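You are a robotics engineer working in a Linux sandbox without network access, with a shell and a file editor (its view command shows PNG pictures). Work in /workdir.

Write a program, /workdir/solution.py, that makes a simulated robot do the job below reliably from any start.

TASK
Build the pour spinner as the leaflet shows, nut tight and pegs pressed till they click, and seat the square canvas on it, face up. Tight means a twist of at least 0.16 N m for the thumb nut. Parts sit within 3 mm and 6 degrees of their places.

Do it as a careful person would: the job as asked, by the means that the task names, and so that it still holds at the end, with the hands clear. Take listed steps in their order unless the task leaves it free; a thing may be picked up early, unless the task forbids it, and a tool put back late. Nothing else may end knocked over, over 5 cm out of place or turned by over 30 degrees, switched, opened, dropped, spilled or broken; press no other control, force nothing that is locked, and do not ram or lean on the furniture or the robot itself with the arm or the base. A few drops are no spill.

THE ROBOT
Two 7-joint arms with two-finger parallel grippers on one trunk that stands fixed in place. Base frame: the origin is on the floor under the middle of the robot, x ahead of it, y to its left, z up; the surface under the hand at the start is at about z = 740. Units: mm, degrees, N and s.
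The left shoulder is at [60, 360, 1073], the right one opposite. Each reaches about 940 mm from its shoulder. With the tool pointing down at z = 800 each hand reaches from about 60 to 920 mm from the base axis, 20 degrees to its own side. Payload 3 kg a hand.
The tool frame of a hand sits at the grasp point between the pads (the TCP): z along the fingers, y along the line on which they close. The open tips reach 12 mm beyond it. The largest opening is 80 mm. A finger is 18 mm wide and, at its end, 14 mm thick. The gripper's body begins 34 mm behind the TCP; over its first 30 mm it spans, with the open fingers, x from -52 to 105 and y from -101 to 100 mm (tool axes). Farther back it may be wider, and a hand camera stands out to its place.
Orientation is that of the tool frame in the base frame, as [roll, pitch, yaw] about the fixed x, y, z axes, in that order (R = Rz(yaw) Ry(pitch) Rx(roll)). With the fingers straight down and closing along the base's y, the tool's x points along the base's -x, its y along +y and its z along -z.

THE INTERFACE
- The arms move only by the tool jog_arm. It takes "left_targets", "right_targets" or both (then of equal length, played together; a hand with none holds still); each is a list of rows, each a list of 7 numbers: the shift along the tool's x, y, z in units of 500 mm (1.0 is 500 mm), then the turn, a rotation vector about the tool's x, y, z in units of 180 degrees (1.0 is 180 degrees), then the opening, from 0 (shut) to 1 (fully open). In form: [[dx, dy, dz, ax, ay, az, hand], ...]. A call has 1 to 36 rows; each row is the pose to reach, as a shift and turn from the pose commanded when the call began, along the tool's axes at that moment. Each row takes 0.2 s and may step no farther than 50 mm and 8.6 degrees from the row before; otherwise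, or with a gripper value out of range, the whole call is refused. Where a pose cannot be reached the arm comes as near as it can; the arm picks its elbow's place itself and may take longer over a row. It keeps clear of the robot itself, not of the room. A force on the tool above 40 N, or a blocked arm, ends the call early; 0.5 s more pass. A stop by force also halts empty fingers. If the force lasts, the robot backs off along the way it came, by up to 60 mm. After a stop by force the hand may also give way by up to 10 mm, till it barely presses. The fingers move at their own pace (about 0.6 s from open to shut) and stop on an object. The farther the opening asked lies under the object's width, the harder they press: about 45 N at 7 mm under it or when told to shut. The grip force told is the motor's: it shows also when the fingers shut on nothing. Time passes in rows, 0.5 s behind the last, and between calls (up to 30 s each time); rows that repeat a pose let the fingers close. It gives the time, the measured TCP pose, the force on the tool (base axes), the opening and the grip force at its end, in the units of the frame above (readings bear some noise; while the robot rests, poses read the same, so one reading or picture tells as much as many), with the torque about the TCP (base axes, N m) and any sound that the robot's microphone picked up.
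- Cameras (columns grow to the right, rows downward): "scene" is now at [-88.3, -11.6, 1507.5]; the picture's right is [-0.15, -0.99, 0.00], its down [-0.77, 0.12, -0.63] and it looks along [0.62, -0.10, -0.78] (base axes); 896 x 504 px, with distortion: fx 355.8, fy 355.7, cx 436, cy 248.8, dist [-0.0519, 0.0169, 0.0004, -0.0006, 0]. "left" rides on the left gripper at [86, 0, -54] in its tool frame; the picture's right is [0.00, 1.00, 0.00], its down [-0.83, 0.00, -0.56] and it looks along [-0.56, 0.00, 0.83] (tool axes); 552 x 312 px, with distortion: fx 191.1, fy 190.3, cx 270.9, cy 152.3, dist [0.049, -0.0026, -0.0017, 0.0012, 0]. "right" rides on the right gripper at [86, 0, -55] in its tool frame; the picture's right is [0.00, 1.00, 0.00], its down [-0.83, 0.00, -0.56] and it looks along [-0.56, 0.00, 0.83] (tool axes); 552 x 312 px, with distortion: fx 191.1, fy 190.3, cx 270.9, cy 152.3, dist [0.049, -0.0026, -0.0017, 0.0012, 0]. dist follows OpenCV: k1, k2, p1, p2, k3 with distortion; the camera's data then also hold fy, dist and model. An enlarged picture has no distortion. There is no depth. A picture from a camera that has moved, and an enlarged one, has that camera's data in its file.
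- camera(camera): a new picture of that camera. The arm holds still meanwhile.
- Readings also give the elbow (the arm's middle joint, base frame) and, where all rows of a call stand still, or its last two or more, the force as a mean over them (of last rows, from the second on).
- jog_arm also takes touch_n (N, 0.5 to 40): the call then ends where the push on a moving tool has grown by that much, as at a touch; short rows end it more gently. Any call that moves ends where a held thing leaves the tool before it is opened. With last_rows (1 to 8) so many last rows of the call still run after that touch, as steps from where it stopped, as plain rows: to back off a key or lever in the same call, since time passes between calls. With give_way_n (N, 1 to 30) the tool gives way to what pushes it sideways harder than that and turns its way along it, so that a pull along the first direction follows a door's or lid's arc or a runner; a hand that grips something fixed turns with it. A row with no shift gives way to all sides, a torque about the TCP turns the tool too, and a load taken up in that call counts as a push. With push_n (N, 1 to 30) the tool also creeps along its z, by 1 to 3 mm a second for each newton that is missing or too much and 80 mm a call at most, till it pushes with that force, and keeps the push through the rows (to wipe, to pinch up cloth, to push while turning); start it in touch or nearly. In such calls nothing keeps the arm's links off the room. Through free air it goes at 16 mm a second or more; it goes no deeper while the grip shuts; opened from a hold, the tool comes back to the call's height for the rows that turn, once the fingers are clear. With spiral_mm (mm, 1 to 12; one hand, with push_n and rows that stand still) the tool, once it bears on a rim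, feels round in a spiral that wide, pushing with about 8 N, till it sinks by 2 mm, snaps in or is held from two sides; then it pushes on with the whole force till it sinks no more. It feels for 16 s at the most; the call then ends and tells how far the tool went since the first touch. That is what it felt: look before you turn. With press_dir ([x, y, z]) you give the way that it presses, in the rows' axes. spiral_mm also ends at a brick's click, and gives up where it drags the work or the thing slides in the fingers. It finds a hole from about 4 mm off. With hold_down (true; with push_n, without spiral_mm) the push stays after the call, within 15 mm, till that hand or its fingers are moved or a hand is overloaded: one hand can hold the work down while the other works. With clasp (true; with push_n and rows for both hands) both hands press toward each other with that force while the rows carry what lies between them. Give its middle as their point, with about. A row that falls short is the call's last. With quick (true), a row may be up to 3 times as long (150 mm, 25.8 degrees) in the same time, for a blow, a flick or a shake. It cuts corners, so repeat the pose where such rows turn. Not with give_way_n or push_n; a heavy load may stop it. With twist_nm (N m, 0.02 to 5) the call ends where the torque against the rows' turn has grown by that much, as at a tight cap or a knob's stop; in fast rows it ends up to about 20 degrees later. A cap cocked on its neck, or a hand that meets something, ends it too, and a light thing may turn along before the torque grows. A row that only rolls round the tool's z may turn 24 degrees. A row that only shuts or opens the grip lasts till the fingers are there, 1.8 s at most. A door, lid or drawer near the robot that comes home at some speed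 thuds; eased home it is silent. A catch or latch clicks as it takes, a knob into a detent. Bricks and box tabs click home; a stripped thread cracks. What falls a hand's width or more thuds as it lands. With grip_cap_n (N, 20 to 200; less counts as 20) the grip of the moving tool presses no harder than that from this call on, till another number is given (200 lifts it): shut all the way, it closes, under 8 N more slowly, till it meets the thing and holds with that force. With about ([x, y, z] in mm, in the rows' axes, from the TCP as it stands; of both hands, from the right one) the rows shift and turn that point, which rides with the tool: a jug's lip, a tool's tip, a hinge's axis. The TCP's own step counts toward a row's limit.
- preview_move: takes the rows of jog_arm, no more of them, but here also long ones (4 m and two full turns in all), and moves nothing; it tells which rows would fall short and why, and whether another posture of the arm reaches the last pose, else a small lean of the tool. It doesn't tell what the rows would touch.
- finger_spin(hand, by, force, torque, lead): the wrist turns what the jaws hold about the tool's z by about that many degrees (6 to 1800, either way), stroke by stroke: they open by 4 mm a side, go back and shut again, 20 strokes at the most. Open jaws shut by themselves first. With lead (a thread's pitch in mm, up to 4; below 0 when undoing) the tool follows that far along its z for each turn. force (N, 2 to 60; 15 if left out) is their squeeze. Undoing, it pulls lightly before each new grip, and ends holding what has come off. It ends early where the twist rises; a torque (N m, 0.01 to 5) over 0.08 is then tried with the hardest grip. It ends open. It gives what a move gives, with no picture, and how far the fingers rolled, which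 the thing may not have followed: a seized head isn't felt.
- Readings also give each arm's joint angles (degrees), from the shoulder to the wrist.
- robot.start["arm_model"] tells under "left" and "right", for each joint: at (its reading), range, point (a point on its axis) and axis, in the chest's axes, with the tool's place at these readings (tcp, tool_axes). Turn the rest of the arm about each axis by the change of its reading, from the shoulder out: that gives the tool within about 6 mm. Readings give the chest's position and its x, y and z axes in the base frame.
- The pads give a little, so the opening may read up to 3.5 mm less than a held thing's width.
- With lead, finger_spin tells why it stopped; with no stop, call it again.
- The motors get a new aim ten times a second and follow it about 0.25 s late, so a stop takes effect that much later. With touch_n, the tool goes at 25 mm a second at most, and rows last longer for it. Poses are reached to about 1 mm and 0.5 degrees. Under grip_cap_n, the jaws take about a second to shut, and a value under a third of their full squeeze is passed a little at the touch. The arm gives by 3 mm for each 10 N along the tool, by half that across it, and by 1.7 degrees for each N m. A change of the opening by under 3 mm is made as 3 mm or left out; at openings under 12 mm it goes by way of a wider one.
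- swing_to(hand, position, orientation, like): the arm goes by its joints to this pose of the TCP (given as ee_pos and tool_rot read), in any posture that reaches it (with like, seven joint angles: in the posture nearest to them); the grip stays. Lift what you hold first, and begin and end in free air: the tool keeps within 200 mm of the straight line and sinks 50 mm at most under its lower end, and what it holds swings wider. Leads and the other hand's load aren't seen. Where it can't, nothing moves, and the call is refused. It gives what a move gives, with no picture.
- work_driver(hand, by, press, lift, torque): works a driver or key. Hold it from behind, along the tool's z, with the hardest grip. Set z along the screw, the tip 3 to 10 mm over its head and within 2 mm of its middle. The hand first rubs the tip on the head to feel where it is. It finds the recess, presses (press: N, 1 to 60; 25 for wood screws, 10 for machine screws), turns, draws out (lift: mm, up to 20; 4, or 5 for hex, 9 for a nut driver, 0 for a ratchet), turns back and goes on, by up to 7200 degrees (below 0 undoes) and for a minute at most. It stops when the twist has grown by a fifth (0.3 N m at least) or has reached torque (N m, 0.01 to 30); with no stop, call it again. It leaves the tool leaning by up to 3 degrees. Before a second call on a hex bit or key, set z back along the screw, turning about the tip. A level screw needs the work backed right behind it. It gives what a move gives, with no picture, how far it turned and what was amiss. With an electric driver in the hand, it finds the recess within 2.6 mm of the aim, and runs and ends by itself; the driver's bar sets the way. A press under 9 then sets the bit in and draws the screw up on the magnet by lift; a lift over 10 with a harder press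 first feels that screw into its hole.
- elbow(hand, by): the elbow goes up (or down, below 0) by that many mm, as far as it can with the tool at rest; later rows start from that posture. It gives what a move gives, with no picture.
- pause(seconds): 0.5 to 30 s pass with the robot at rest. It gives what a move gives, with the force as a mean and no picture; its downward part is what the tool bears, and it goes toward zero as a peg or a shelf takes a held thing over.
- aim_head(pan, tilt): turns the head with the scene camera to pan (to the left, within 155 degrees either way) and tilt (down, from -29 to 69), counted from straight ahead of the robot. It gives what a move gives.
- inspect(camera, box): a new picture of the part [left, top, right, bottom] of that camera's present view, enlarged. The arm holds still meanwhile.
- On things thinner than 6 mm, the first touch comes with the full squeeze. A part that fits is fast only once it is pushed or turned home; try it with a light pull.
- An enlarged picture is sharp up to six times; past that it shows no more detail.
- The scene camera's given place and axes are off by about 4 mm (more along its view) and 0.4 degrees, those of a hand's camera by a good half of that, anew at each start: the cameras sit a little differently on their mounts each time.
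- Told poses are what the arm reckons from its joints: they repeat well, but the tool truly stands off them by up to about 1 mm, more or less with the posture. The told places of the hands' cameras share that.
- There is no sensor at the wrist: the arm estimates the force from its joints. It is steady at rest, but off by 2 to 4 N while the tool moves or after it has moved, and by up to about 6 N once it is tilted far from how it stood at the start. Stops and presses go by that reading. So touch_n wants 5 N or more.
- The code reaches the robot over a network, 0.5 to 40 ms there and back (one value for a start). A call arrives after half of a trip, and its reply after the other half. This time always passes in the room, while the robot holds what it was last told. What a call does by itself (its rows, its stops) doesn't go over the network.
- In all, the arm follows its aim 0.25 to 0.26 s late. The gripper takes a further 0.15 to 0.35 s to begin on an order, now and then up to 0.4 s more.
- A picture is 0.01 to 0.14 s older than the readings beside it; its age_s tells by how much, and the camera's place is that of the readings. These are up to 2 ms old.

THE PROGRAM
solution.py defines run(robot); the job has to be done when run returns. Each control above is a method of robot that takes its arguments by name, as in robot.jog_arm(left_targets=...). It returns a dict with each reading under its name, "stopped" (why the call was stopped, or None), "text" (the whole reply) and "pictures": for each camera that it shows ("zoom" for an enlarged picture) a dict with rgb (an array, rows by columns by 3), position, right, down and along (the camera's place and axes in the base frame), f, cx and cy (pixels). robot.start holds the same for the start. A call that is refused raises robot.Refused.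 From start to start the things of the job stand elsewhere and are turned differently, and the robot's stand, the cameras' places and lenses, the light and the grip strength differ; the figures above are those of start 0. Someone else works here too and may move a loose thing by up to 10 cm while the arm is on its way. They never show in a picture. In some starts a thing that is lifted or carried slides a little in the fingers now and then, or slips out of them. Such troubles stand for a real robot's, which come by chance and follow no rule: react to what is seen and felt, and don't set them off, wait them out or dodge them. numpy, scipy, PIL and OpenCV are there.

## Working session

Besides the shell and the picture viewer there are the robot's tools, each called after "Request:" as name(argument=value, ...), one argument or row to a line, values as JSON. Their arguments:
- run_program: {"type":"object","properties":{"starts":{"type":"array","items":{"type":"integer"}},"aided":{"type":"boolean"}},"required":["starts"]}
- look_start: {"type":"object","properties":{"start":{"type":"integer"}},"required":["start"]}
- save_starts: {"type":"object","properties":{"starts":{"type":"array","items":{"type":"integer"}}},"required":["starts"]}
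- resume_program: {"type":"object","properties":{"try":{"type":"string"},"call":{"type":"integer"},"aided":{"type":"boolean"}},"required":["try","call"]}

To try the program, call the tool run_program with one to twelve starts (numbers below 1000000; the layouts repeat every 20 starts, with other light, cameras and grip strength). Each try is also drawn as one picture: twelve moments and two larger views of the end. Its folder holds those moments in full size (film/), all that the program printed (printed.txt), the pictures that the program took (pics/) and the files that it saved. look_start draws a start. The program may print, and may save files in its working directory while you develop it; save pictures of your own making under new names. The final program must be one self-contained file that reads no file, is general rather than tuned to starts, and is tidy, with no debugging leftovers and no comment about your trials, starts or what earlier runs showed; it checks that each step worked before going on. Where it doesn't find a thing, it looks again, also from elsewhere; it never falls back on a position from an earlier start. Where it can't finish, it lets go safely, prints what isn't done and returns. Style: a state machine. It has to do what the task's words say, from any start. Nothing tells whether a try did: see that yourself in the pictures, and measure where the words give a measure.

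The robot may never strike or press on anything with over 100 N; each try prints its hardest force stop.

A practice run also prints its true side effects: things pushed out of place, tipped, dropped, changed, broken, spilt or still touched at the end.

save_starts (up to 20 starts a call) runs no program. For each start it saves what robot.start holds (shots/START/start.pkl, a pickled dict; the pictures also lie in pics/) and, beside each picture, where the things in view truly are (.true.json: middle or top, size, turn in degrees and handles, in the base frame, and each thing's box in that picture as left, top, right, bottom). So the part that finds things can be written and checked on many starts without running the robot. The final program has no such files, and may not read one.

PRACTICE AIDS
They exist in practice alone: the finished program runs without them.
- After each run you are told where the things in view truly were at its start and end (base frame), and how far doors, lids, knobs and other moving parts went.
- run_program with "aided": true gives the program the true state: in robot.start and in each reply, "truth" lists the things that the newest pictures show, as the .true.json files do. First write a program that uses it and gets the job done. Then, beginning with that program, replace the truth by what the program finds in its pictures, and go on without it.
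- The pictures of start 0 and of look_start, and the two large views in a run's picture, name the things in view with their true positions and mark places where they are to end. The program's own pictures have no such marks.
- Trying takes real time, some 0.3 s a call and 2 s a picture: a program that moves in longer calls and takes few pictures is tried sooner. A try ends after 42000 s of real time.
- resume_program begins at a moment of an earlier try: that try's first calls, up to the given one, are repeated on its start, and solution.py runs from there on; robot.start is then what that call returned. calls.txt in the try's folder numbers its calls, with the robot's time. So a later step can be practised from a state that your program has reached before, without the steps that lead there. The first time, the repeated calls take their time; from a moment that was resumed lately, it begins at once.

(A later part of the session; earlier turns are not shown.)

```bash
cd /workdir && ls && wc -l src/*.py && diff -r src dev/src_029
```

```text
dev
pics
runs
shots
solution.py
src
start0
    15 src/00_head.py
   110 src/10_geom.py
   116 src/20_shape.py
   114 src/25_kit.py
    71 src/30_kin.py
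   154 src/40_view.py
   232 src/45_fit.py
    73 src/46_bulk.py
   192 src/50_arm.py
   166 src/55_bench.py
   245 src/58_plan.py
   332 src/65_work.py
   532 src/70_job.py
  2352 total
diff -r src/40_view.py dev/src_029/40_view.py
3,4d2
< BENCH_GUESS = 740.0
< 
8,9c6,7
<     "ring": lambda green, red, light: (abs(green + 0.135) < 0.085) & (abs(red - 0.13) < 0.14),
<     "hub": lambda green, red, light: (abs(green + 0.155) < 0.095) & (abs(red + 0.065) < 0.125),
---
>     "ring": lambda green, red, light: (abs(green + 0.135) < 0.085) & (abs(red - 0.155) < 0.145),
>     "hub": lambda green, red, light: (abs(green + 0.155) < 0.095) & (abs(red + 0.075) < 0.125),
62,65d59
<     def scale_at(self, z):
<         """Pixels per mm where the middle of the picture meets a height."""
<         return self.scale(self.on_plane((self.width / 2, self.height / 2), z))
< 
95,103d88
<     @cached_property
<     def colours(self):
<         """The tint against that of the bench. The bare bench close by shows how warm the light is at each place."""
<         green, red, light = np.moveaxis(self.tint - self.bench_tint, -1, 0)
<         bare = cv2.erode(np.float32((np.abs(green) < 0.04) & (np.abs(red) < 0.3) & (light > -0.6)), None)
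<         side = round(120 * self.scale_at(BENCH_GUESS)) + 1
<         warmth, weight = (cv2.blur(image, (side, side)) + 0.1 * image.mean() for image in (bare * red, bare))
<         return green, red - warmth / (weight + 2e-4), light
< 
105c90
<         """The pixels that have the colour of a kind of thing."""
---
>         """The pixels that have the colour of a kind of thing, judged against the bench's colour."""
107c92
<             green, red, light = self.colours
---
>             green, red, light = np.moveaxis(self.tint - self.bench_tint, -1, 0)
diff -r src/45_fit.py dev/src_029/45_fit.py
141c141
<     scale = view.scale_at(support)
---
>     scale = view.scale(view.on_plane((view.width / 2, view.height / 2), support))
diff -r src/50_arm.py dev/src_029/50_arm.py
4c4
< WIDE_OPEN = 80.0
---
> BENCH_GUESS, WIDE_OPEN = 740.0, 80.0
```

```bash
cd /workdir && cat dev/e5.py; echo ------; cat dev/c2.py; echo ------; cat dev/e6.py; echo -----; cat dev/build.py; cat dev/base.py
```

```text
# collects (kind, view, pose) at locate and check
exec(open('/workdir/dev/base.py').read())
import re
from multiprocessing import Pool
def one(run):
    try: C=calls(run); K=list(cks(run))
    except Exception: return []
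    out=[]; seen=Counter()
    for l in open(f'runs/{run}/dev.txt'):
        m=re.match(r'\[(\d+)\]\s+refine_any (locate|check) ([a-z ]+) s=([\d.]+)',l)
        if not m or float(m[4])<.66: continue
        n,kind=int(m[1]),m[3]; seen[m[2],kind]+=1
        if seen[m[2],kind]>1: continue
        p,r=[np.array(x.split(),float) for x in re.findall(r'\[([^\]]*)\]',l)[1:3]]
        b=[c for c in K if c[0]<=n-1][-1][2](); side=C[n][1]['camera']; A=b.fitter if side=='right' else b.helper
        for k in range(n-3,n+1):
            if side+'_ee_pos' in C[k][2]: A.read(C[k][2])
        v=A.view_of(C[n][2]['pictures']['zoom']); v.cover.add(shape_of(b.bench.fitted),Pose(),edges=False); P=Pose(p,turn(r))
        sh=SHAPES[kind]; pts=P(sh.middle+.85*(sh.cloud-sh.middle)); pts=pts[v.sees(pts)]
        T=v.tint-v.bench_tint; uv=v.project(pts).round().astype(int); t=T[uv[:,1],uv[:,0]]
        bl=(abs(T[...,0])<.04)&(abs(T[...,1])<.3)&(T[...,2]>-.6)
        out.append((run[-3:].strip('t'),m[2],kind,float(m[4]),colour_share([v],kind,P),np.median(t,0),bl.mean(),np.median(T[bl],0) if bl.mean()>.02 else np.zeros(3)))
    return out
with Pool(2) as p: D=sum(p.map(one,runs('021','022','023','025','026','027','028')),[])
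pickle.dump(D,open('/tmp/e5.pkl','wb'))
q=lambda x:' '.join(f'{v:+.2f}' for v in np.percentile(x,[0,5,50,95,100]))
for st,kind in product(('locate','check'),STEPS[:6]):
    d=[x for x in D if x[1:3]==(st,kind)]; t=np.array([x[5] for x in d]); b=np.array([x[7] for x in d])
    print(st,kind,len(d),'score',np.percentile([x[3] for x in d],[0,10,50]),'share',np.sort([x[4] for x in d])[:5],'benchpx',np.percentile([x[6] for x in d],[0,50]))
    print('   g',q(t[:,0]),'| r',q(t[:,1]),'| r-local',q(t[:,1]-b[:,1]),'| l',q(t[:,2]))
d=[x for x in D if x[1]=='locate']; b=np.array([x[7] for x in d]); print('bench g',q(b[:,0]),'r',q(b[:,1]),'l',q(b[:,2]))
------
__name__='x'
exec(open('/workdir/dev/b9.py').read())
CASES=[('020_start20',428),('022_start62',110),('022_start62',144),('022_start62',179),('022_start62',279),('022_start62',415),('022_start63',54),('022_start63',261),('022_start64',283),('022_start66',618),('022_start68',55),('022_start68',480),('022_start69',55)]
def cases(CASES=CASES):
    for run,n in CASES:
        off=270*(run[:3]=='020')
        b,V,_=exam(run,n,off); C=_c[run]; T={}
        for name,kw,r in C[n-off+1:n-off+24]:
            if name=='inspect' and kw['camera']!='scene': T.update({tuple(t['centre']):t for t in r['truth']})
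        b.bench.loose=b.bench.stock('canvas')
        for t in T.values():
            k=next((k for k,v in NAMES.items() if v==t['name']),None); c=vec(*t['centre'])
            if k and k!='canvas' and sum(v.inside(v.project(c),15) for v in V)>=4 and not any(norm(f.middle-c)<8 for f in b.bench.fitted):
                yield run,n,b,V,k,t
def test(CASES=CASES):
    for run,n,b,V,k,t in cases(CASES):
        c=vec(*t['centre']); place=c+(6,-5,3); radius=SHAPES[k].radius; t0=time.time()
        fit=b.identify(Thing(k,Pose(place-SHAPES[k].middle)),V); cl=[]
        print(run,n,k,len(cl),'s=%.2f'%fit.score, fit.pose and ('err',(fit.pose(SHAPES[k].middle)-c).round(1),'tilt %.0f'%fit.pose.tilt,t['tilt']),'%.1fs'%(time.time()-t0),flush=True)
if len(sys.argv)>1: test()
------
# survey replay: what is found against the truth, and the clutter
__name__='x'
exec(open('/workdir/dev/e4.py').read())
NAMES={'thrust ring':'ring','slotted hub':'hub','blue spinner arm':'blue arm','orange spinner arm':'orange arm','thumb nut':'nut','canvas peg':'peg','square canvas':'canvas'}
def one(run):
    b=Builder(Replay(calls(run))); b.survey(); s=int(run.split('start')[1]); L=list(b.bench.loose); bad=[]
    for t in truth(s):
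        if t['name'] in NAMES:
            m=[x for x in L if x.kind==NAMES[t['name']] and norm((x.middle-t['centre'])[:2])<12]
            if m: L.remove(m[0])
            else: bad.append('-'+NAMES[t['name']])
    bad+=['+'+x.kind+str(x.middle.round()) for x in L]
    B=b.bench; o=B.grid-B.base.pose.p; zone=(o[...,0]>-300)&(o[...,0]<135)&(o[...,1]>-420)&(o[...,1]<270)
    return run,bad,int(((B.clutter>B.z+1)&zone).sum())
import __main__; __main__.one=one; one.__module__='__main__'
with Pool(2) as p: out=p.map(one,runs(*sys.argv[1:]))
print(len(out),[(o[0][-3:],*o[1:]) for o in out if o[1] or o[2]>20])
-----
"""build.py [final | RUN CALL [STATE]] [+extra.py]"""
import sys, glob, pickle, base64
args=[a for a in sys.argv[1:] if not a.startswith('+')]; extra=[a[1:] for a in sys.argv[1:] if a.startswith('+')]
src='\n\n\n'.join(open(f).read().strip('\n') for f in sorted(glob.glob('/workdir/src/*.py')))+'\n'
if args!=['final']:
    src+=open('/workdir/dev/hooks.py').read()+open('/workdir/dev/hooks2.py').read()
    if args:
        cks=[]
        with open(glob.glob(f'/workdir/runs/{args[0]}*/ck.pkl')[0],'rb') as f:
            while True:
                try: cks.append(pickle.load(f))
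                except EOFError: break
        n,name,blob=[c for c in cks if c[0]==int(args[1]) and (len(args)<3 or c[1]==args[2])][0]
        src+=f'\n_RESUME = ({n}, {name!r}, {base64.b64encode(blob)!r})\n'; print('resume at',n,name,len(blob))
    for e in extra: src+=open(e).read()
compile(src,'solution.py','exec'); open('/workdir/solution.py','w').write(src)
import glob, pickle, json, sys, time
for _f in sorted(glob.glob('/workdir/src/*.py')): exec(compile(open(_f).read(),_f,'exec'))
np.set_printoptions(precision=2,suppress=True,linewidth=170)
def truth(s):
    seen={}
    for f in glob.glob(f'/workdir/shots/{s%20}/pics/*.true.json'):
        for t in json.load(open(f))['things']: seen[(t['name'],tuple(t['centre']))]=t
    return list(seen.values())
def grid(ims,cols,f='/workdir/pics/m.png'):
    h=max(i.shape[0] for i in ims); w=max(i.shape[1] for i in ims)
    ims=[cv2.copyMakeBorder(np.ascontiguousarray(i if i.ndim==3 else np.dstack([i]*3)).astype(np.uint8),0,h-i.shape[0],0,w-i.shape[1],0) for i in ims]
    while len(ims)%cols: ims.append(ims[0]*0)
    cv2.imwrite(f,np.vstack([np.hstack(ims[i:i+cols]) for i in range(0,len(ims),cols)])[...,::-1])
def calls(run):
    out=[]
    with open(glob.glob(f'/workdir/runs/{run}*/calls.pkl')[0],'rb') as f:
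        while True:
            try: out.append(pickle.load(f))
            except EOFError: return out
def fmt(P): return 'None' if P is None else f'{P.p.round(2)} rv{turn_of(P.R).round(1)}'
class _R: pass
def hand_views(run,mount,side='right',start=None):
    C=calls(run); r=_R(); r.start=start or C[0][2]; A=Arm(r,side); A.mount=Pose(mount,A.mount.R); out={}
    for n,(name,kw,rep) in enumerate(C):
        if isinstance(rep,str) or n==0: continue
        if side+'_ee_pos' in rep: A.read(rep)
        if kw.get('camera')==side:
            v=A.view_of(list(rep['pictures'].values())[0]); v.tool=A.pose; v.w=A.width; out[n]=v
    return out
def draw(v,*items,z=1.5):
    im=cv2.resize(v.rgb,None,fx=z,fy=z,interpolation=cv2.INTER_CUBIC)
    for (sh,P),c in zip(items,[(0,255,0),(255,0,255),(255,255,0),(0,255,255)]*4):
        pts=P(sh.outline(P.inv()(v.pose.p))[0]); pts=pts[~v.cover.hides(pts,v.pose.p,-.8)]
        for u in (v.project(pts)+.5)*z-.5:
            if 0<=u[0]<im.shape[1]-1 and 0<=u[1]<im.shape[0]-1: im[int(round(u[1])),int(round(u[0]))]=c
    return im
def hmap(H,z=1): return cv2.resize(cv2.applyColorMap((np.sqrt(np.clip(H/270,0,1))*255).astype(np.uint8)[::-1,::-1].copy(),cv2.COLORMAP_TURBO)[...,::-1],None,fx=z,fy=z,interpolation=0)
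def ck(run,n,state=None):
    import zlib
    src=open('/workdir/dev/hooks2.py').read(); exec(src[src.index('def _unflat'):src.index('def _save')],globals())
    with open(glob.glob(f'/workdir/runs/{run}*/ck.pkl')[0],'rb') as f:
        while True:
            c=pickle.load(f)
            if c[0]==n and state in (None,c[1]): return _unflat(pickle.loads(zlib.decompress(c[2])),{})
def cks(run):
    import zlib
    src=open('/workdir/dev/hooks2.py').read(); exec(src[src.index('def _unflat'):src.index('def _save')],globals())
    with open(glob.glob(f'/workdir/runs/{run}*/ck.pkl')[0],'rb') as f:
        while True:
            try: c=pickle.load(f)
            except EOFError: return
            yield c[0],c[1],(lambda c=c:_unflat(pickle.loads(zlib.decompress(c[2])),{}))
def runs(*pats): return [d.split('/')[-1] for p in pats for d in sorted(glob.glob(f'/workdir/runs/{p}*'))]
```

```bash
cd /workdir && cat src/00_head.py src/25_kit.py src/40_view.py
```

```text
"""Builds the pour spinner from its kit and seats the square canvas on it."""

import math
from collections import Counter, namedtuple
from contextlib import suppress
from enum import Enum, auto
from functools import cached_property, lru_cache
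from itertools import product, takewhile

import cv2
import numpy as np
from scipy import ndimage
from scipy.spatial import ConvexHull
from scipy.spatial.transform import Rotation

# ------------------------------------------------------------------ the kit (mm)

DISC_RIM, SPINDLE_FOOT, SPINDLE_SHOULDER, SPINDLE_TOP = 12.0, 24.0, 68.4, 81.0
THREAD_PITCH, THREAD_DEGREES = 1.25, 2100.0
STUD_REACH, STUD_HEIGHT, PEG_BODY = 88.5, 10.0, 20.0
REST_TOP, REST_HALF_WIDTH, CANVAS_HALF, CANVAS_THICKNESS = 35.0, 43.0, 90.0, 16.0
LEAFLET_HALF_WIDTH, LEAFLET_LEAN = 210.0, 30.0

ARMS = ("blue arm", "orange arm")

# The height of each part's underside over the bench once it is fitted, and the width by which it is gripped.
SEATS = {"ring": 24.0, "hub": 36.0, "blue arm": 52.0, "orange arm": 52.0, "nut": 70.0, "peg": 68.0, "canvas": 88.0}
WIDTHS = {"ring": 36.0, "hub": 50.0, "blue arm": 24.0, "orange arm": 24.0, "nut": 29.5, "peg": 24.0, "canvas": 16.0}


def base_shape():
    shape = Shape(1.5).round((70, 70), (0, DISC_RIM))
    radii, heights = np.linspace(70, 6, 5), np.linspace(DISC_RIM, SPINDLE_FOOT, 5)
    for k in range(4):
        shape.round(radii[k:k + 2], heights[k:k + 2], edges="")
    shape.spacing = 0.6
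    shape.round((6, 6), (SPINDLE_FOOT, SPINDLE_SHOULDER), edges="top side")
    shape.round((4, 4), (SPINDLE_SHOULDER, 79.2), edges="top side")
    return shape.round((4, 3), (79.2, SPINDLE_TOP), edges="top")


def hub_shape():
    shape = Shape(1).block((-25, 25), (-25, 25), (0, 15.8)).circle(6.7, 15.8).circle(6.7, 0)
    for x, y in ((1, 1), (1, -1), (-1, 1), (-1, -1)):
        xs, ys = (12.5 * x, 25 * x), (12.5 * y, 25 * y)
        shape.block(xs, ys, (15, 26), edges="top side").block(xs, ys, (26, 29), 2, "top side")
    return shape


def arm_shape(bridge):
    shape = Shape(1.5).block((-12.4, 12.4), (-12, 12), bridge)
    for side in (-1, 1):
        shape.block((12.4 * side, 104 * side), (-12, 12), (0, 15.8))
    shape.spacing = 0.8
    for x in (-STUD_REACH, STUD_REACH):
        shape.round((4, 4), (15.8, 24.5), x, "top side").round((4, 2.5), (24.5, 26), x, "top")
    return shape.circle(6.6, bridge[0]).circle(6.6, bridge[1])


def peg_shape():
    shape = Shape(0.8).round((12, 12), (0, PEG_BODY)).circle(4.4, 0)
    shape.round((5, 5), (PEG_BODY, 24.2), edges="side foot")
    return shape.round((5, 2), (24.2, 29), edges="side top")


def rest_shape():
    shape = Shape(3)
    for side in (-1, 1):
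        shape.block((-95, 95), (27 * side, REST_HALF_WIDTH * side), (0, REST_TOP))
    return shape.block((-13, 13), (-27, 27), (0, 16))


def leaflet_shape():
    """The leaning board, from the middle of its foot."""
    board = Shape(6).block((0, 6), (-LEAFLET_HALF_WIDTH, LEAFLET_HALF_WIDTH), (0, 300))
    return Shape().add(board, Pose(UP * 4, turn((0, LEAFLET_LEAN, 0))))


def pads_shape(opening):
    """The edges of the finger pads that the hand's own camera sees, in the tool frame."""
    shape = Shape(0.5)
    for side in (-1, 1):
        face, root, back = (side * (opening / 2 + depth) for depth in (1.0, 8.4, 9.5))
        shape.line((8.75, back, -5), (8.75, back, 8)).line((8, root, -6), (-8, root, -6))
        shape.line((-8.75, face, -6), (-8.75, root, -6)).line((8.75, face, 9.2), (8.75, root, 9.2))
    return shape


SHAPES = {
    "base": base_shape(),
    "ring": Shape(0.8).round((18, 18), (0, 12)).circle(6.5, 12).circle(6.5, 0),
    "hub": hub_shape(),
    "blue arm": arm_shape((0, 7.7)),
    "orange arm": arm_shape((8.2, 15.8)),
    "nut": Shape(0.8).round((14.3, 14.3), (3.1, 14)).round((10.8, 10.8), (0, 3.1), edges="foot").circle(4.3, 0),
    "peg": peg_shape(),
    "canvas": Shape(3).block((-CANVAS_HALF, CANVAS_HALF), (-CANVAS_HALF, CANVAS_HALF), (0, CANVAS_THICKNESS)),
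    "rest": rest_shape(),
    "leaflet": leaflet_shape(),
}


def finger_boxes(opening):
    """The two fingers as boxes (x, y and z ranges) in the tool frame."""
    boxes = []
    for side in (-1, 1):
        for width, inner, outer, zs in ((9, 0, 14, (-6, 12)), (10, 8, 20, (-14, -6)), (11, 12, 26, (-34, -14))):
            boxes.append(((-width, width), sorted((side * (opening / 2 + inner), side * (opening / 2 + outer))), zs))
    return boxes


HAND_BOXES = [
    ((-20, 20), (-94, 94), (-40, -34)), ((-24, 24), (-100, 100), (-125, -40)),
    ((-52, -28), (-17, 17), (-80, -45)), ((78, 98), (-15, 15), (-82, -51)),
    ((30, 110), (-15, 15), (-96, -62)), ((-46, 46), (-46, 46), (-290, -90)),
]


def box_skin(box, spacing):
    axes = [np.linspace(low, high, math.ceil((high - low) / spacing) + 1) for low, high in box]
    grid = np.stack(np.meshgrid(*axes), -1).reshape(-1, 3)
    return grid[((grid == grid.min(0)) | (grid == grid.max(0))).any(1)]


@lru_cache
def hand_cloud(opening):
    """Points on the skin of the hand, in the tool frame."""
    return np.vstack([box_skin(box, 4) for box in finger_boxes(opening)] + [box_skin(box, 9) for box in HAND_BOXES])

# ------------------------------------------------------------------ pictures

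BENCH_GUESS = 740.0

COLOURS = {
    "bench": lambda green, red, light: (np.abs(green) < 0.055) & (red > -0.13) & (red < 0.2),
    "base": lambda green, red, light: (green < -0.055) & (np.abs(red) < 0.35) & (light < -0.3),
    "ring": lambda green, red, light: (abs(green + 0.135) < 0.085) & (abs(red - 0.13) < 0.14),
    "hub": lambda green, red, light: (abs(green + 0.155) < 0.095) & (abs(red + 0.065) < 0.125),
    "blue arm": lambda green, red, light: red < -0.55,
    "orange arm": lambda green, red, light: (red > 0.75) & (green > -0.28 * red) & (green < 0.06 * red),
    "nut": lambda green, red, light: (red > 0.4) & (green > 0.07 * red),
    "peg": lambda green, red, light: (red > 0.45) & (green < -0.33 * red),
    "canvas": lambda green, red, light: (green < -0.055) & (np.abs(red - 0.1) < 0.15) & (light > -0.25),
}
GREY_KINDS = ("ring", "hub", "canvas")


def shades(kind):
    """The least brightnesses to try for a part's colour. Only brightness tells a grey part from the base."""
    return (-math.inf, -0.55, -0.3) if kind in GREY_KINDS else (-math.inf,)


def camera_pose(picture):
    axes = np.column_stack([picture["right"], picture["down"], picture["along"]])
    return Pose(picture["position"], turn(turn_of(axes)))


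class View:
    """A picture with its camera; cover is a shape, in the base frame, that blocks part of the sight."""

    def __init__(self, picture, pose=None, bench_tint=None, cover=None):
        self.picture = picture
        self.rgb = np.asarray(picture["rgb"])
        self.height, self.width = self.rgb.shape[:2]
        self.pose = pose or camera_pose(picture)
        self.bench_tint = bench_tint
        self.cover = cover or Shape()
        self.masks = {}

    def project(self, points):
        q = self.pose.inv()(points)
        depth = np.maximum(q[..., 2], 1e-3)
        x, y = (q[..., 0] / depth).clip(-2.5, 2.5), (q[..., 1] / depth).clip(-2.5, 2.5)
        if self.picture.get("dist") is not None:
            k1, k2, p1, p2, k3 = self.picture["dist"]
            r2 = np.minimum(x * x + y * y, 4)
            gain = 1 + r2 * (k1 + r2 * (k2 + r2 * k3))
            x, y = (x * gain + 2 * p1 * x * y + p2 * (r2 + 2 * x * x),
                    y * gain + p1 * (r2 + 2 * y * y) + 2 * p2 * x * y)
        f = self.picture["f"]
        return np.stack([x * f + self.picture["cx"], y * self.picture.get("fy", f) + self.picture["cy"]], -1)

    def inside(self, uv, border=2):
        u, v = uv[..., 0], uv[..., 1]
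        return (u >= border) & (v >= border) & (u < self.width - 1 - border) & (v < self.height - 1 - border)

    def scale(self, point):
        """Pixels per mm at a point."""
        return self.picture["f"] / max(self.pose.inv()(point)[2], 20)

    def scale_at(self, z):
        """Pixels per mm where the middle of the picture meets a height."""
        return self.scale(self.on_plane((self.width / 2, self.height / 2), z))

    def box(self, points, margin):
        """The box to enlarge so as to show the points with a margin in mm."""
        uv = self.project(points).clip(0, (self.width, self.height))
        size = vec(self.width, self.height)
        extent = np.ptp(uv, axis=0) + 2 * margin * self.scale(np.mean(points, axis=0))
        half = size * np.clip((extent / size).max(), 1 / 6, 0.95) / 2
        middle = np.clip((uv.min(0) + uv.max(0)) / 2, half, size - half)
        return [int(value) for value in (*(middle - half), *(middle + half))]

    @staticmethod
    def sample(image, uv):
        return cv2.remap(image, uv.astype(np.float32), None, cv2.INTER_LINEAR, borderMode=cv2.BORDER_REPLICATE)

    @cached_property
    def smooth(self):
        return cv2.GaussianBlur(self.rgb.astype(np.float32), (0, 0), 0.9)

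    @cached_property
    def grain(self):
        """The change of colour per pixel below which an edge is taken for noise."""
        slope = np.linalg.norm(self.smooth[::3, 2:] - self.smooth[::3, :-2], axis=2) / 2
        return max(1.5, 2.0 * float(np.median(slope)))

    @cached_property
    def tint(self):
        """Per pixel: green against magenta, red against blue, and the log of the brightness."""
        r, g, b = np.moveaxis(np.log(self.smooth + 8), -1, 0)
        return np.dstack([g - (r + b) / 2, r - b, (r + g + b) / 3])

    @cached_property
    def colours(self):
        """The tint against that of the bench. The bare bench close by shows how warm the light is at each place."""
        green, red, light = np.moveaxis(self.tint - self.bench_tint, -1, 0)
        bare = cv2.erode(np.float32((np.abs(green) < 0.04) & (np.abs(red) < 0.3) & (light > -0.6)), None)
        side = round(120 * self.scale_at(BENCH_GUESS)) + 1
        warmth, weight = (cv2.blur(image, (side, side)) + 0.1 * image.mean() for image in (bare * red, bare))
        return green, red - warmth / (weight + 2e-4), light

    def mask(self, kind, shade=-math.inf):
        """The pixels that have the colour of a kind of thing."""
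        if (kind, shade) not in self.masks:
            green, red, light = self.colours
            self.masks[kind, shade] = np.uint8(COLOURS[kind](green, red, light) & (light > shade))
        return self.masks[kind, shade]

    def shows(self, kind, points, shade=-math.inf):
        """Which of the points have the colour of a kind of thing in the picture."""
        uv = self.project(points)
        shown = self.inside(uv)
        columns, rows = np.round(uv * shown[:, None]).astype(int).T
        return shown & (self.mask(kind, shade)[rows, columns] > 0)

    def sees(self, points):
        return self.inside(self.project(points), 4) & ~self.cover.hides(points, self.pose.p, -0.8)

    def on_plane(self, uv, z):
        """Where the ray through a pixel meets the height z."""
        f = self.picture["f"]
        lens = np.array([[f, 0, self.picture["cx"]], [0, self.picture.get("fy", f), self.picture["cy"]], [0, 0, 1]])
        dist = self.picture.get("dist")
        x, y = cv2.undistortPoints(vec(*uv)[None, None], lens, None if dist is None else vec(*dist)).ravel()
        ray = self.pose.R @ vec(x, y, 1)
        return self.pose.p + ray * (z - self.pose.p[2]) / min(ray[2], -1e-3)

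    def plan(self, image, points):
        """The image laid out over a grid of points, and which of them the picture covers."""
        uv = self.project(points)
        return self.sample(image.astype(np.float32), uv), self.inside(uv)


class Window:
    """A small square copy of a picture round a pixel, for comparing outlines."""

    SIZE = 96

    def __init__(self, view, middle, reach):
        self.view, self.corner, self.zoom = view, middle - reach, self.SIZE / (2 * reach)

    def cut(self, image):
        return cv2.warpAffine(image, self.zoom * np.column_stack([np.eye(2), -self.corner]), (self.SIZE, self.SIZE))

    def silhouette(self, shape, pose):
        image = np.zeros((self.SIZE, self.SIZE), np.uint8)
        uv = np.round((self.view.project(pose(shape.corners)) - self.corner) * self.zoom * 16).astype(np.int32)
        for hull in np.split(uv, np.cumsum([len(corners) for corners in shape.hulls])[:-1]):
            cv2.fillConvexPoly(image, cv2.convexHull(hull), 1, shift=4)
        return image
```

```bash
cd /workdir && cat src/65_work.py
```

```text
# ------------------------------------------------------------------ moving about and measuring

STEPS = ("ring", "hub", "blue arm", "orange arm", "nut", "peg", "peg", "peg", "peg", "canvas")
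FASTENERS = ("nut", "peg")

# The hand's yaw for fitting each part, which lays the cross out as the leaflet shows it.
FITTING_YAWS = {"ring": 45, "hub": 45, "blue arm": -45, "orange arm": 45, "nut": 135}


def convincing(kind, fit):
    return fit.score > (0.7 if kind in ("hub", "canvas") else 0.75)


def overhead(point):
    """The hand's pose for a picture of something large from above."""
    return Pose(point + (-25, 0, 130), fingers_down(0) @ turn((0, 15, 0)))


class Worker:
    """The robot at its bench. The right arm fits the parts, the left one fetches what the right cannot take.

    Only one arm works at a time. Part is the thing being worked on, grip its pose in the
    tool frame and seat the pose in which it belongs.
    """

    def __init__(self, robot):
        self.robot = robot
        self.head, self.fitter, self.helper = Head(robot), Arm(robot, "right"), Arm(robot, "left")
        self.arms, self.arm = (self.fitter, self.helper), self.fitter
        self.bench = self.part = self.grip = self.seat = None
        self.step = 0
        self.empty_places = []

    def travel(self, goal, opening=None):
        """Takes the working arm to a pose, over all that stands on the bench."""
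        arm = self.arm
        arm.opening = arm.opening if opening is None else min(opening, WIDE_OPEN)
        body = hand_cloud(round(max(arm.width, arm.opening)))
        if arm.held_width:
            body = np.vstack([body, self.grip(self.part.shape.cloud)])
        terrain = self.bench.terrain(self.part if arm.held_width else None)
        path = arm.chain.sweep(arm.aim, goal, 22 if arm.held_width else 36)
        needed = vec(*(pose.p[2] + max(0.0, terrain.lift(pose(body), 22) + 14) for pose in path))
        needed = np.max([needed, np.append(needed[1:], 0), np.append(0, needed[:-1])], axis=0)
        heights = np.minimum(np.maximum.accumulate(needed), np.maximum.accumulate(needed[::-1])[::-1])
        arm.move(*map(Pose.at_height, path, heights), goal, step=28 if arm.held_width else 45)
        arm.settle()

    def park(self):
        self.travel(self.arm.parking)
        self.arm.straighten()

    def use(self, arm):
        if arm is not self.arm:
            self.park()
            self.arm = arm

    def withdraw(self, height=HOVER):
        self.arm.move(self.arm.aim.raised(height), step=20)

    def ease_up(self, height, tuck=0):
        """Lifts a part that may be caught on something. Tells whether it came free."""
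        out = self.arm.aim.backed(tuck)
        return self.arm.feel(out, out.raised(height), step=2.5, force=9) < 3

    def push(self, thing, stroke):
        entry = stroke.start.backed(stroke.tuck)
        self.use(stroke.arm)
        self.travel(entry.raised(30), 0)
        self.arm.feel(entry, stroke.start, stroke.end, step=4, force=8)
        thing.pose = thing.pose.shifted((self.arm.pose.p - stroke.start.p) * (0.9, 0.9, 0))
        self.ease_up(HOVER, stroke.tuck)

    def swing(self, degrees):
        """Leads the cross round with the hand."""
        axis, start = self.bench.base.pose.p, self.arm.aim
        angles = np.linspace(0, degrees, 2 + int(abs(degrees) / 1.5))
        self.arm.follow([start.turned(turn(UP * angle), axis) for angle in angles[1:]], 4)
        self.follow_swing(degrees)

    def follow_swing(self, degrees):
        self.bench.spin(degrees)
        self.seat = self.seat.turned(turn(UP * degrees), self.bench.base.pose.p)

    def turn_cross(self, degrees):
        """Sets the fingers astride an arm of the cross and turns it."""
        self.use(self.fitter)
        arm, axis = self.arm, self.bench.base.pose.p
        easy = arm.chain.easy_yaw(axis) - degrees / 2
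        yaw = easy + wrap(self.bench.cross[0].pose.yaw - easy, 180)
        astride = Pose(axis + UP * SEATS["nut"] - 55 * heading(yaw), fingers_down(yaw))
        self.travel(astride.raised(35), WIDTHS["blue arm"] + JAW_PLAY)
        if arm.feel(astride, step=4) > 3:
            raise Trouble("the fingers met something at the cross")
        arm.jog([arm.aim] * 4, WIDTHS["blue arm"] + np.linspace(JAW_PLAY, 2.5, 4))
        self.swing(degrees)
        arm.settle()
        self.withdraw()

    def drift(self):
        """How far the fitted parts have turned from where the leaflet shows them."""
        return next((wrap(thing.pose.yaw - FITTING_YAWS[kind], period)
                     for kind, period in (("blue arm", 180), ("hub", 90))
                     for thing in self.bench.fitted if thing.kind == kind), 0)

    def free_seats(self, kind):
        """Where a part of a kind can go, turned as the hand is to hold it."""
        axis, drift = self.bench.base.pose.p + UP * SEATS[kind], self.drift()
        if kind == "canvas":
            return [level(axis, 90 + wrap(drift, 90))]
        if kind != "peg":
            return [level(axis, FITTING_YAWS[kind] + (kind != "nut") * drift)]
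        studs = [level(axis + STUD_REACH * heading(yaw + drift), wrap(yaw + drift - 90, 180) + 90)
                 for yaw in (45, 135, 225, 315)]
        return [stud for stud in studs if all(norm(stud.p - thing.pose.p) > 20 for thing in self.bench.fitted)]

    def holding_at(self, height):
        """The hand's pose that holds the part square over its seat, with its underside at a height over the bench."""
        tool = self.seat.at_height(self.bench.z + height) @ self.grip.inv()
        spin = wrap(self.seat.yaw - hand_yaw(tool))
        if self.part.kind in ("hub", *ARMS):
            spin = 90 * round(spin / 90)
        return tool.turned(turn(UP * spin), self.seat.p)

    def height_held(self):
        return (self.arm.pose @ self.grip).p[2] - self.bench.z

    def lower_to(self, height):
        """Lowers the held part till its underside is at a height or it meets something."""
        self.arm.feel(self.arm.aim.raised(height - self.height_held()), step=2.5)
        self.part.pose = self.arm.pose @ self.grip

    # -------------------------------------------------------------- looking

    def look_at(self, points, margin):
        """An enlarged picture by the working hand, which knows what the fitted parts hide."""
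        view = self.arm.look_at(points, margin)
        view.cover.add(shape_of(self.bench.fitted), Pose(), edges=False)
        return view

    def viewpoints(self, point, radius):
        """Hand poses with a free sight of a place, from the sides that the arm can get to; low if need be."""
        arm, bench, terrain = self.arm, self.bench, self.bench.terrain()
        things = shape_of(bench.fixtures + bench.fitted + bench.loose)
        for yaw in arm.chain.easy_yaw(point) + np.linspace(-140, 140, 9):
            for away, height in ((0.7 * radius, 60 + radius), (50, 35), (100, 35)):
                pose = Pose(point + UP * height - away * heading(yaw), fingers_down(yaw))
                pose = pose.raised(max(0.0, terrain.lift(pose(hand_cloud(WIDE_OPEN)), 22) + 14))
                eye = (pose @ arm.mount).p
                hidden = things.hides((point + radius * unit(eye - point))[None], eye)[0]
                if not hidden and reach_cost(arm, arm.joints, pose, terrain)[1] is not None:
                    yield pose
                    break

    def look_round(self, point, radius):
        """Up to five enlarged pictures of a place, by the nearer hand."""
        self.use(min(self.arms, key=lambda arm: norm(arm.chain.shoulder - point) + 40 * (arm is self.helper)))
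        poses, views = list(self.viewpoints(point, radius)), []
        for pose in poses[::1 + len(poses) // 6]:
            self.travel(pose, WIDE_OPEN)
            views.append(self.look_at(point + radius * vec(*product((-0.7, 0.7), repeat=3)), 35))
            views[-1].cover.add(shape_of(self.bench.loose), Pose(), edges=False)
        return views

    def vantages(self, base):
        """High places from which the hands overlook the bench."""
        places = ((self.helper, -120, 330, 0), (self.helper, 40, 260, -60), (self.fitter, -60, -250, 0),
                  (self.fitter, -20, 0, 20))
        for arm, ahead, left, yaw in places:
            out = (base + (ahead, left, 0) - arm.chain.shoulder) * (1, 1, 0)
            place = arm.chain.shoulder + unit(out) * min(norm(out), 680)
            yield arm, Pose(place, fingers_down(yaw) @ turn((0, 20, 0))).at_height(base[2] + 320)

    def overlook(self, base):
        """From parking: wide pictures by both hands. The fitter stays over the base."""
        views = []
        for arm, pose in self.vantages(base):
            if arm is not self.arm:
                self.arm.move(self.arm.parking)
                self.arm = arm
            arm.opening = WIDE_OPEN / 2
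            arm.move(pose)
            arm.settle()
            if not arm.calibrated:
                arm.calibrate()
            views.append(arm.look_wide())
        return views

    def work_area(self):
        corners = product((AREA_START[0], AREA_END[0]), (-430, AREA_END[1]), [0])
        return self.head.look_at(self.bench.base.pose(list(corners)), 0)

    def worth_a_look(self, place):
        return all(norm((place - empty)[:2]) > 15 for empty in self.empty_places)

    def missing(self):
        return [kind for kind, count in Counter(STEPS[self.step:]).items() if len(self.bench.stock(kind)) < count]

    def take_stock(self, views):
        """Lists the parts on the bare bench anew; later pictures make up for what the first does not show."""
        def wanted(place):
            return (place[0] < farthest and self.worth_a_look(place)
                    and not lookalikes.hides(place[None], view.pose.p)[0])

        bench, farthest = self.bench, self.bench.base.pose.p[0] + AREA_END[0]
        bench.loose = bench.stock("canvas")
        for view, kind in product(views, Counter(STEPS[self.step:-1])):
            lookalikes = bench.lookalikes(kind)
            for fit in find_parts(view, kind, bench.z, wanted) if kind in self.missing() else []:
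                part = Thing(kind, fit.pose)
                if kind in self.missing() and bench.vacant((part.corners + part.middle) / 2).mean() > 0.9:
                    bench.loose.append(part)

    def locate(self, part, view):
        """The exact pose of a part that should lie on the bare bench under the hand, or None."""
        seen = find_parts(view, part.kind, self.bench.z, lambda place: norm(place - part.middle) < 25)
        guesses = [fit.pose for fit in seen] + around(part.pose, 6)
        fit = refine_any(part.shape, guesses, [view], ON_SUPPORT, reach=4)
        return fit.pose if fit.score > max(0.66, 1.5 - colour_share([view], part.kind, fit.pose)) else None

    def identify(self, clue, views):
        """The best fit of a suspected part, however it lies, in pictures from all round it."""
        bench, kind, shape, place, reach = self.bench, clue.kind, clue.shape, clue.middle, clue.shape.radius + 45
        fits = [refine(shape, clue.pose, views, ANYWHERE)]
        fits += [refine(shape, Pose(seat.p, R), views, ON_PIN)
                 for seat in self.free_seats(kind) if norm(seat.p - place) < reach for R in resting_turns(kind)[0]]
        fits += [refine(shape, fit.pose, views, ANYWHERE) for view in views for fit in find_parts(
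            view, kind, bench.z, lambda spot: norm(spot - place) < 45 and bench.vacant(spot[None])[0])]
        for shade in shades(kind)[-2:]:
            bulk = Bulk(views, kind, shade, bench.lookalikes(kind), vec(*place[:2] - reach, bench.z - 3), place + reach,
                        2 + shape.radius / 50)
            fits += map(bulk.fit, bulk.clumps(bench.vacant)[:2])
        return best_fit(fit for fit in fits if colour_share(views, kind, fit.pose) > 0.5)

    def measure_base(self):
        base, views = self.bench.base, []
        pose = base.pose
        for yaw in (0, 90):
            self.travel(Pose(pose.p + UP * 130, fingers_down(yaw)))
            views.append(self.look_at(pose(base.shape.corners), 10))
            pose = refine(base.shape, pose, views, ROUND_ON_SUPPORT, reach=6).pose
            views.append(self.look_at(pose([UP * 60, UP * SPINDLE_TOP]), 12))
        fit = refine(base.shape, pose, views, UNTURNED)
        if fit.score < 0.5:
            raise Trouble("the base does not show clearly")
        return fit.pose.p

    def measure_cross(self, views):
        """Follows the fitted parts round, as far as they have turned on the spindle.

        Their edges tell the turn but for quarter turns, which their colours decide.
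        """
        fitted, axis = self.bench.fitted, self.bench.base.pose
        rotor = shape_of(fitted, axis)

        def likeness(yaw):
            return sum(np.sum(2 * colour_hits(view, thing.kind, thing.pose.turned(turn(UP * yaw), axis.p)) - 1)
                       for view, thing in product(views, fitted) if thing.kind not in GREY_KINDS) - abs(wrap(yaw)) / 6

        guesses = [level(axis.p, yaw) for yaw in sorted(range(-44, 45, 4), key=abs)]
        fit = refine_any(rotor, guesses, views, ON_PIN, enough=0.6, reach=4)
        yaw = max((fit.pose.yaw + quarter for quarter in (0, 90, -90, 180)), key=likeness)
        fit = refine_any(rotor, around(level(axis.p, yaw), 3), views, (3, 3, 0.1, 0.3, 0.3, 10))
        if fit.score < 0.45:
            raise Trouble("the spinner does not show clearly")
        self.bench.spin(fit.pose.yaw)
        middle = fit.pose(UP * SEATS["peg"])
        if norm((middle - axis.p)[:2]) > 1.8:
            self.bench.move_base(middle)

    def look_at_cross(self):
        view = self.arm.look_at(shape_of(self.bench.fitted).corners, 25)
        if self.arm.held_width:
            view.cover.add(self.part.shape, self.arm.pose @ self.grip, edges=False)
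        self.measure_cross([view])

    def measure_spinner(self):
        """With an empty hand: sees whether the base has been shifted, and how the cross is turned."""
        self.use(self.fitter)
        bench, base = self.bench, self.bench.base
        self.travel(overhead(base.pose.p + UP * 50), WIDE_OPEN)
        guesses = around(base.pose, 8) + [find_flat(self.arm.look_wide(), "base", bench.z).pose]
        fit = refine_any(base.shape, guesses, [self.arm.look_at(base.corners, 40)], ROUND_ON_SUPPORT, reach=6)
        shifted = norm(fit.pose.p - base.pose.p) > 2.5
        if shifted:
            bench.move_base(fit.pose.p)
        if len(bench.fitted) > 1:
            self.look_at_cross()
        if shifted:
            bench.move_base(self.measure_base())

    def calibrate_head(self):
        axis = self.bench.base.pose
        rotor = shape_of(self.bench.fitted, axis)
        view = self.head.look_at(axis(rotor.corners), 15)
        fit = refine_any(rotor, around(axis, 2.5), [view], (20, 20, 5, 0.01, 0.01, 20), reach=2)
        if fit.score > 0.35:
            self.head.agree(fit.pose, axis)

    def measure_grip(self, view):
        """Sees how the part sits in the fingers now, for it may have slid. Tells whether it shows clearly."""
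        tool, shape = self.arm.pose, self.part.shape
        fit = refine(shape, tool @ self.grip, [view], (5, 0.5, 0.05, 0.05, 0.05, 0.3), tool.R)
        if fit.score < 0.85:
            guesses = [tool @ Pose((along, 0, down), turn((0, pitch, 0))) @ self.grip
                       for along, down, pitch in product((-6, 0, 6), (0, 2.5, 5), (-12, 0, 12))]
            slid = refine_any(shape, guesses, [view], (9, 0.5, 9, 0.3, 15, 0.3), axes=tool.R)
            fit = slid if slid.score > fit.score + 0.08 else fit
        self.grip = tool.inv() @ fit.pose
        view.cover.add(shape, fit.pose, edges=False)
        return convincing(self.part.kind, fit)

    def measure_pin(self, view):
        """Moves the seat onto the spindle or stud as it shows beside the held part. Tells whether it does."""
        carriers = self.bench.cross if self.part.kind == "peg" else [self.bench.base]
        carrier = min(carriers, key=lambda thing: abs(thing.pose.inv()(self.seat.p)[1]))
        view.cover.add(shape_of(thing for thing in self.bench.fitted if thing is not carrier), Pose(), edges=False)
        fit = refine_any(carrier.shape, around(carrier.pose, 2.5), [view], (2, 2, 0.02, 0.02, 0.02, 1.5), reach=2)
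        if fit.score > 0.6:
            self.seat = fit.pose @ carrier.pose.inv() @ self.seat
        return fit.score > 0.6

    def measure_canvas(self, canvas):
        self.use(self.fitter)
        self.travel(overhead(canvas.middle), WIDE_OPEN)
        view = self.arm.look_at(canvas.corners, 20)
        fit = refine_any(canvas.shape, around(canvas.pose, 10), [view], ANYWHERE, enough=0.93, reach=8)
        if not convincing("canvas", fit):
            raise Trouble("the canvas is not where it was")
        canvas.pose = fit.pose if fit.pose.tilt > 1 else level(fit.pose.p, fit.pose.yaw)
```

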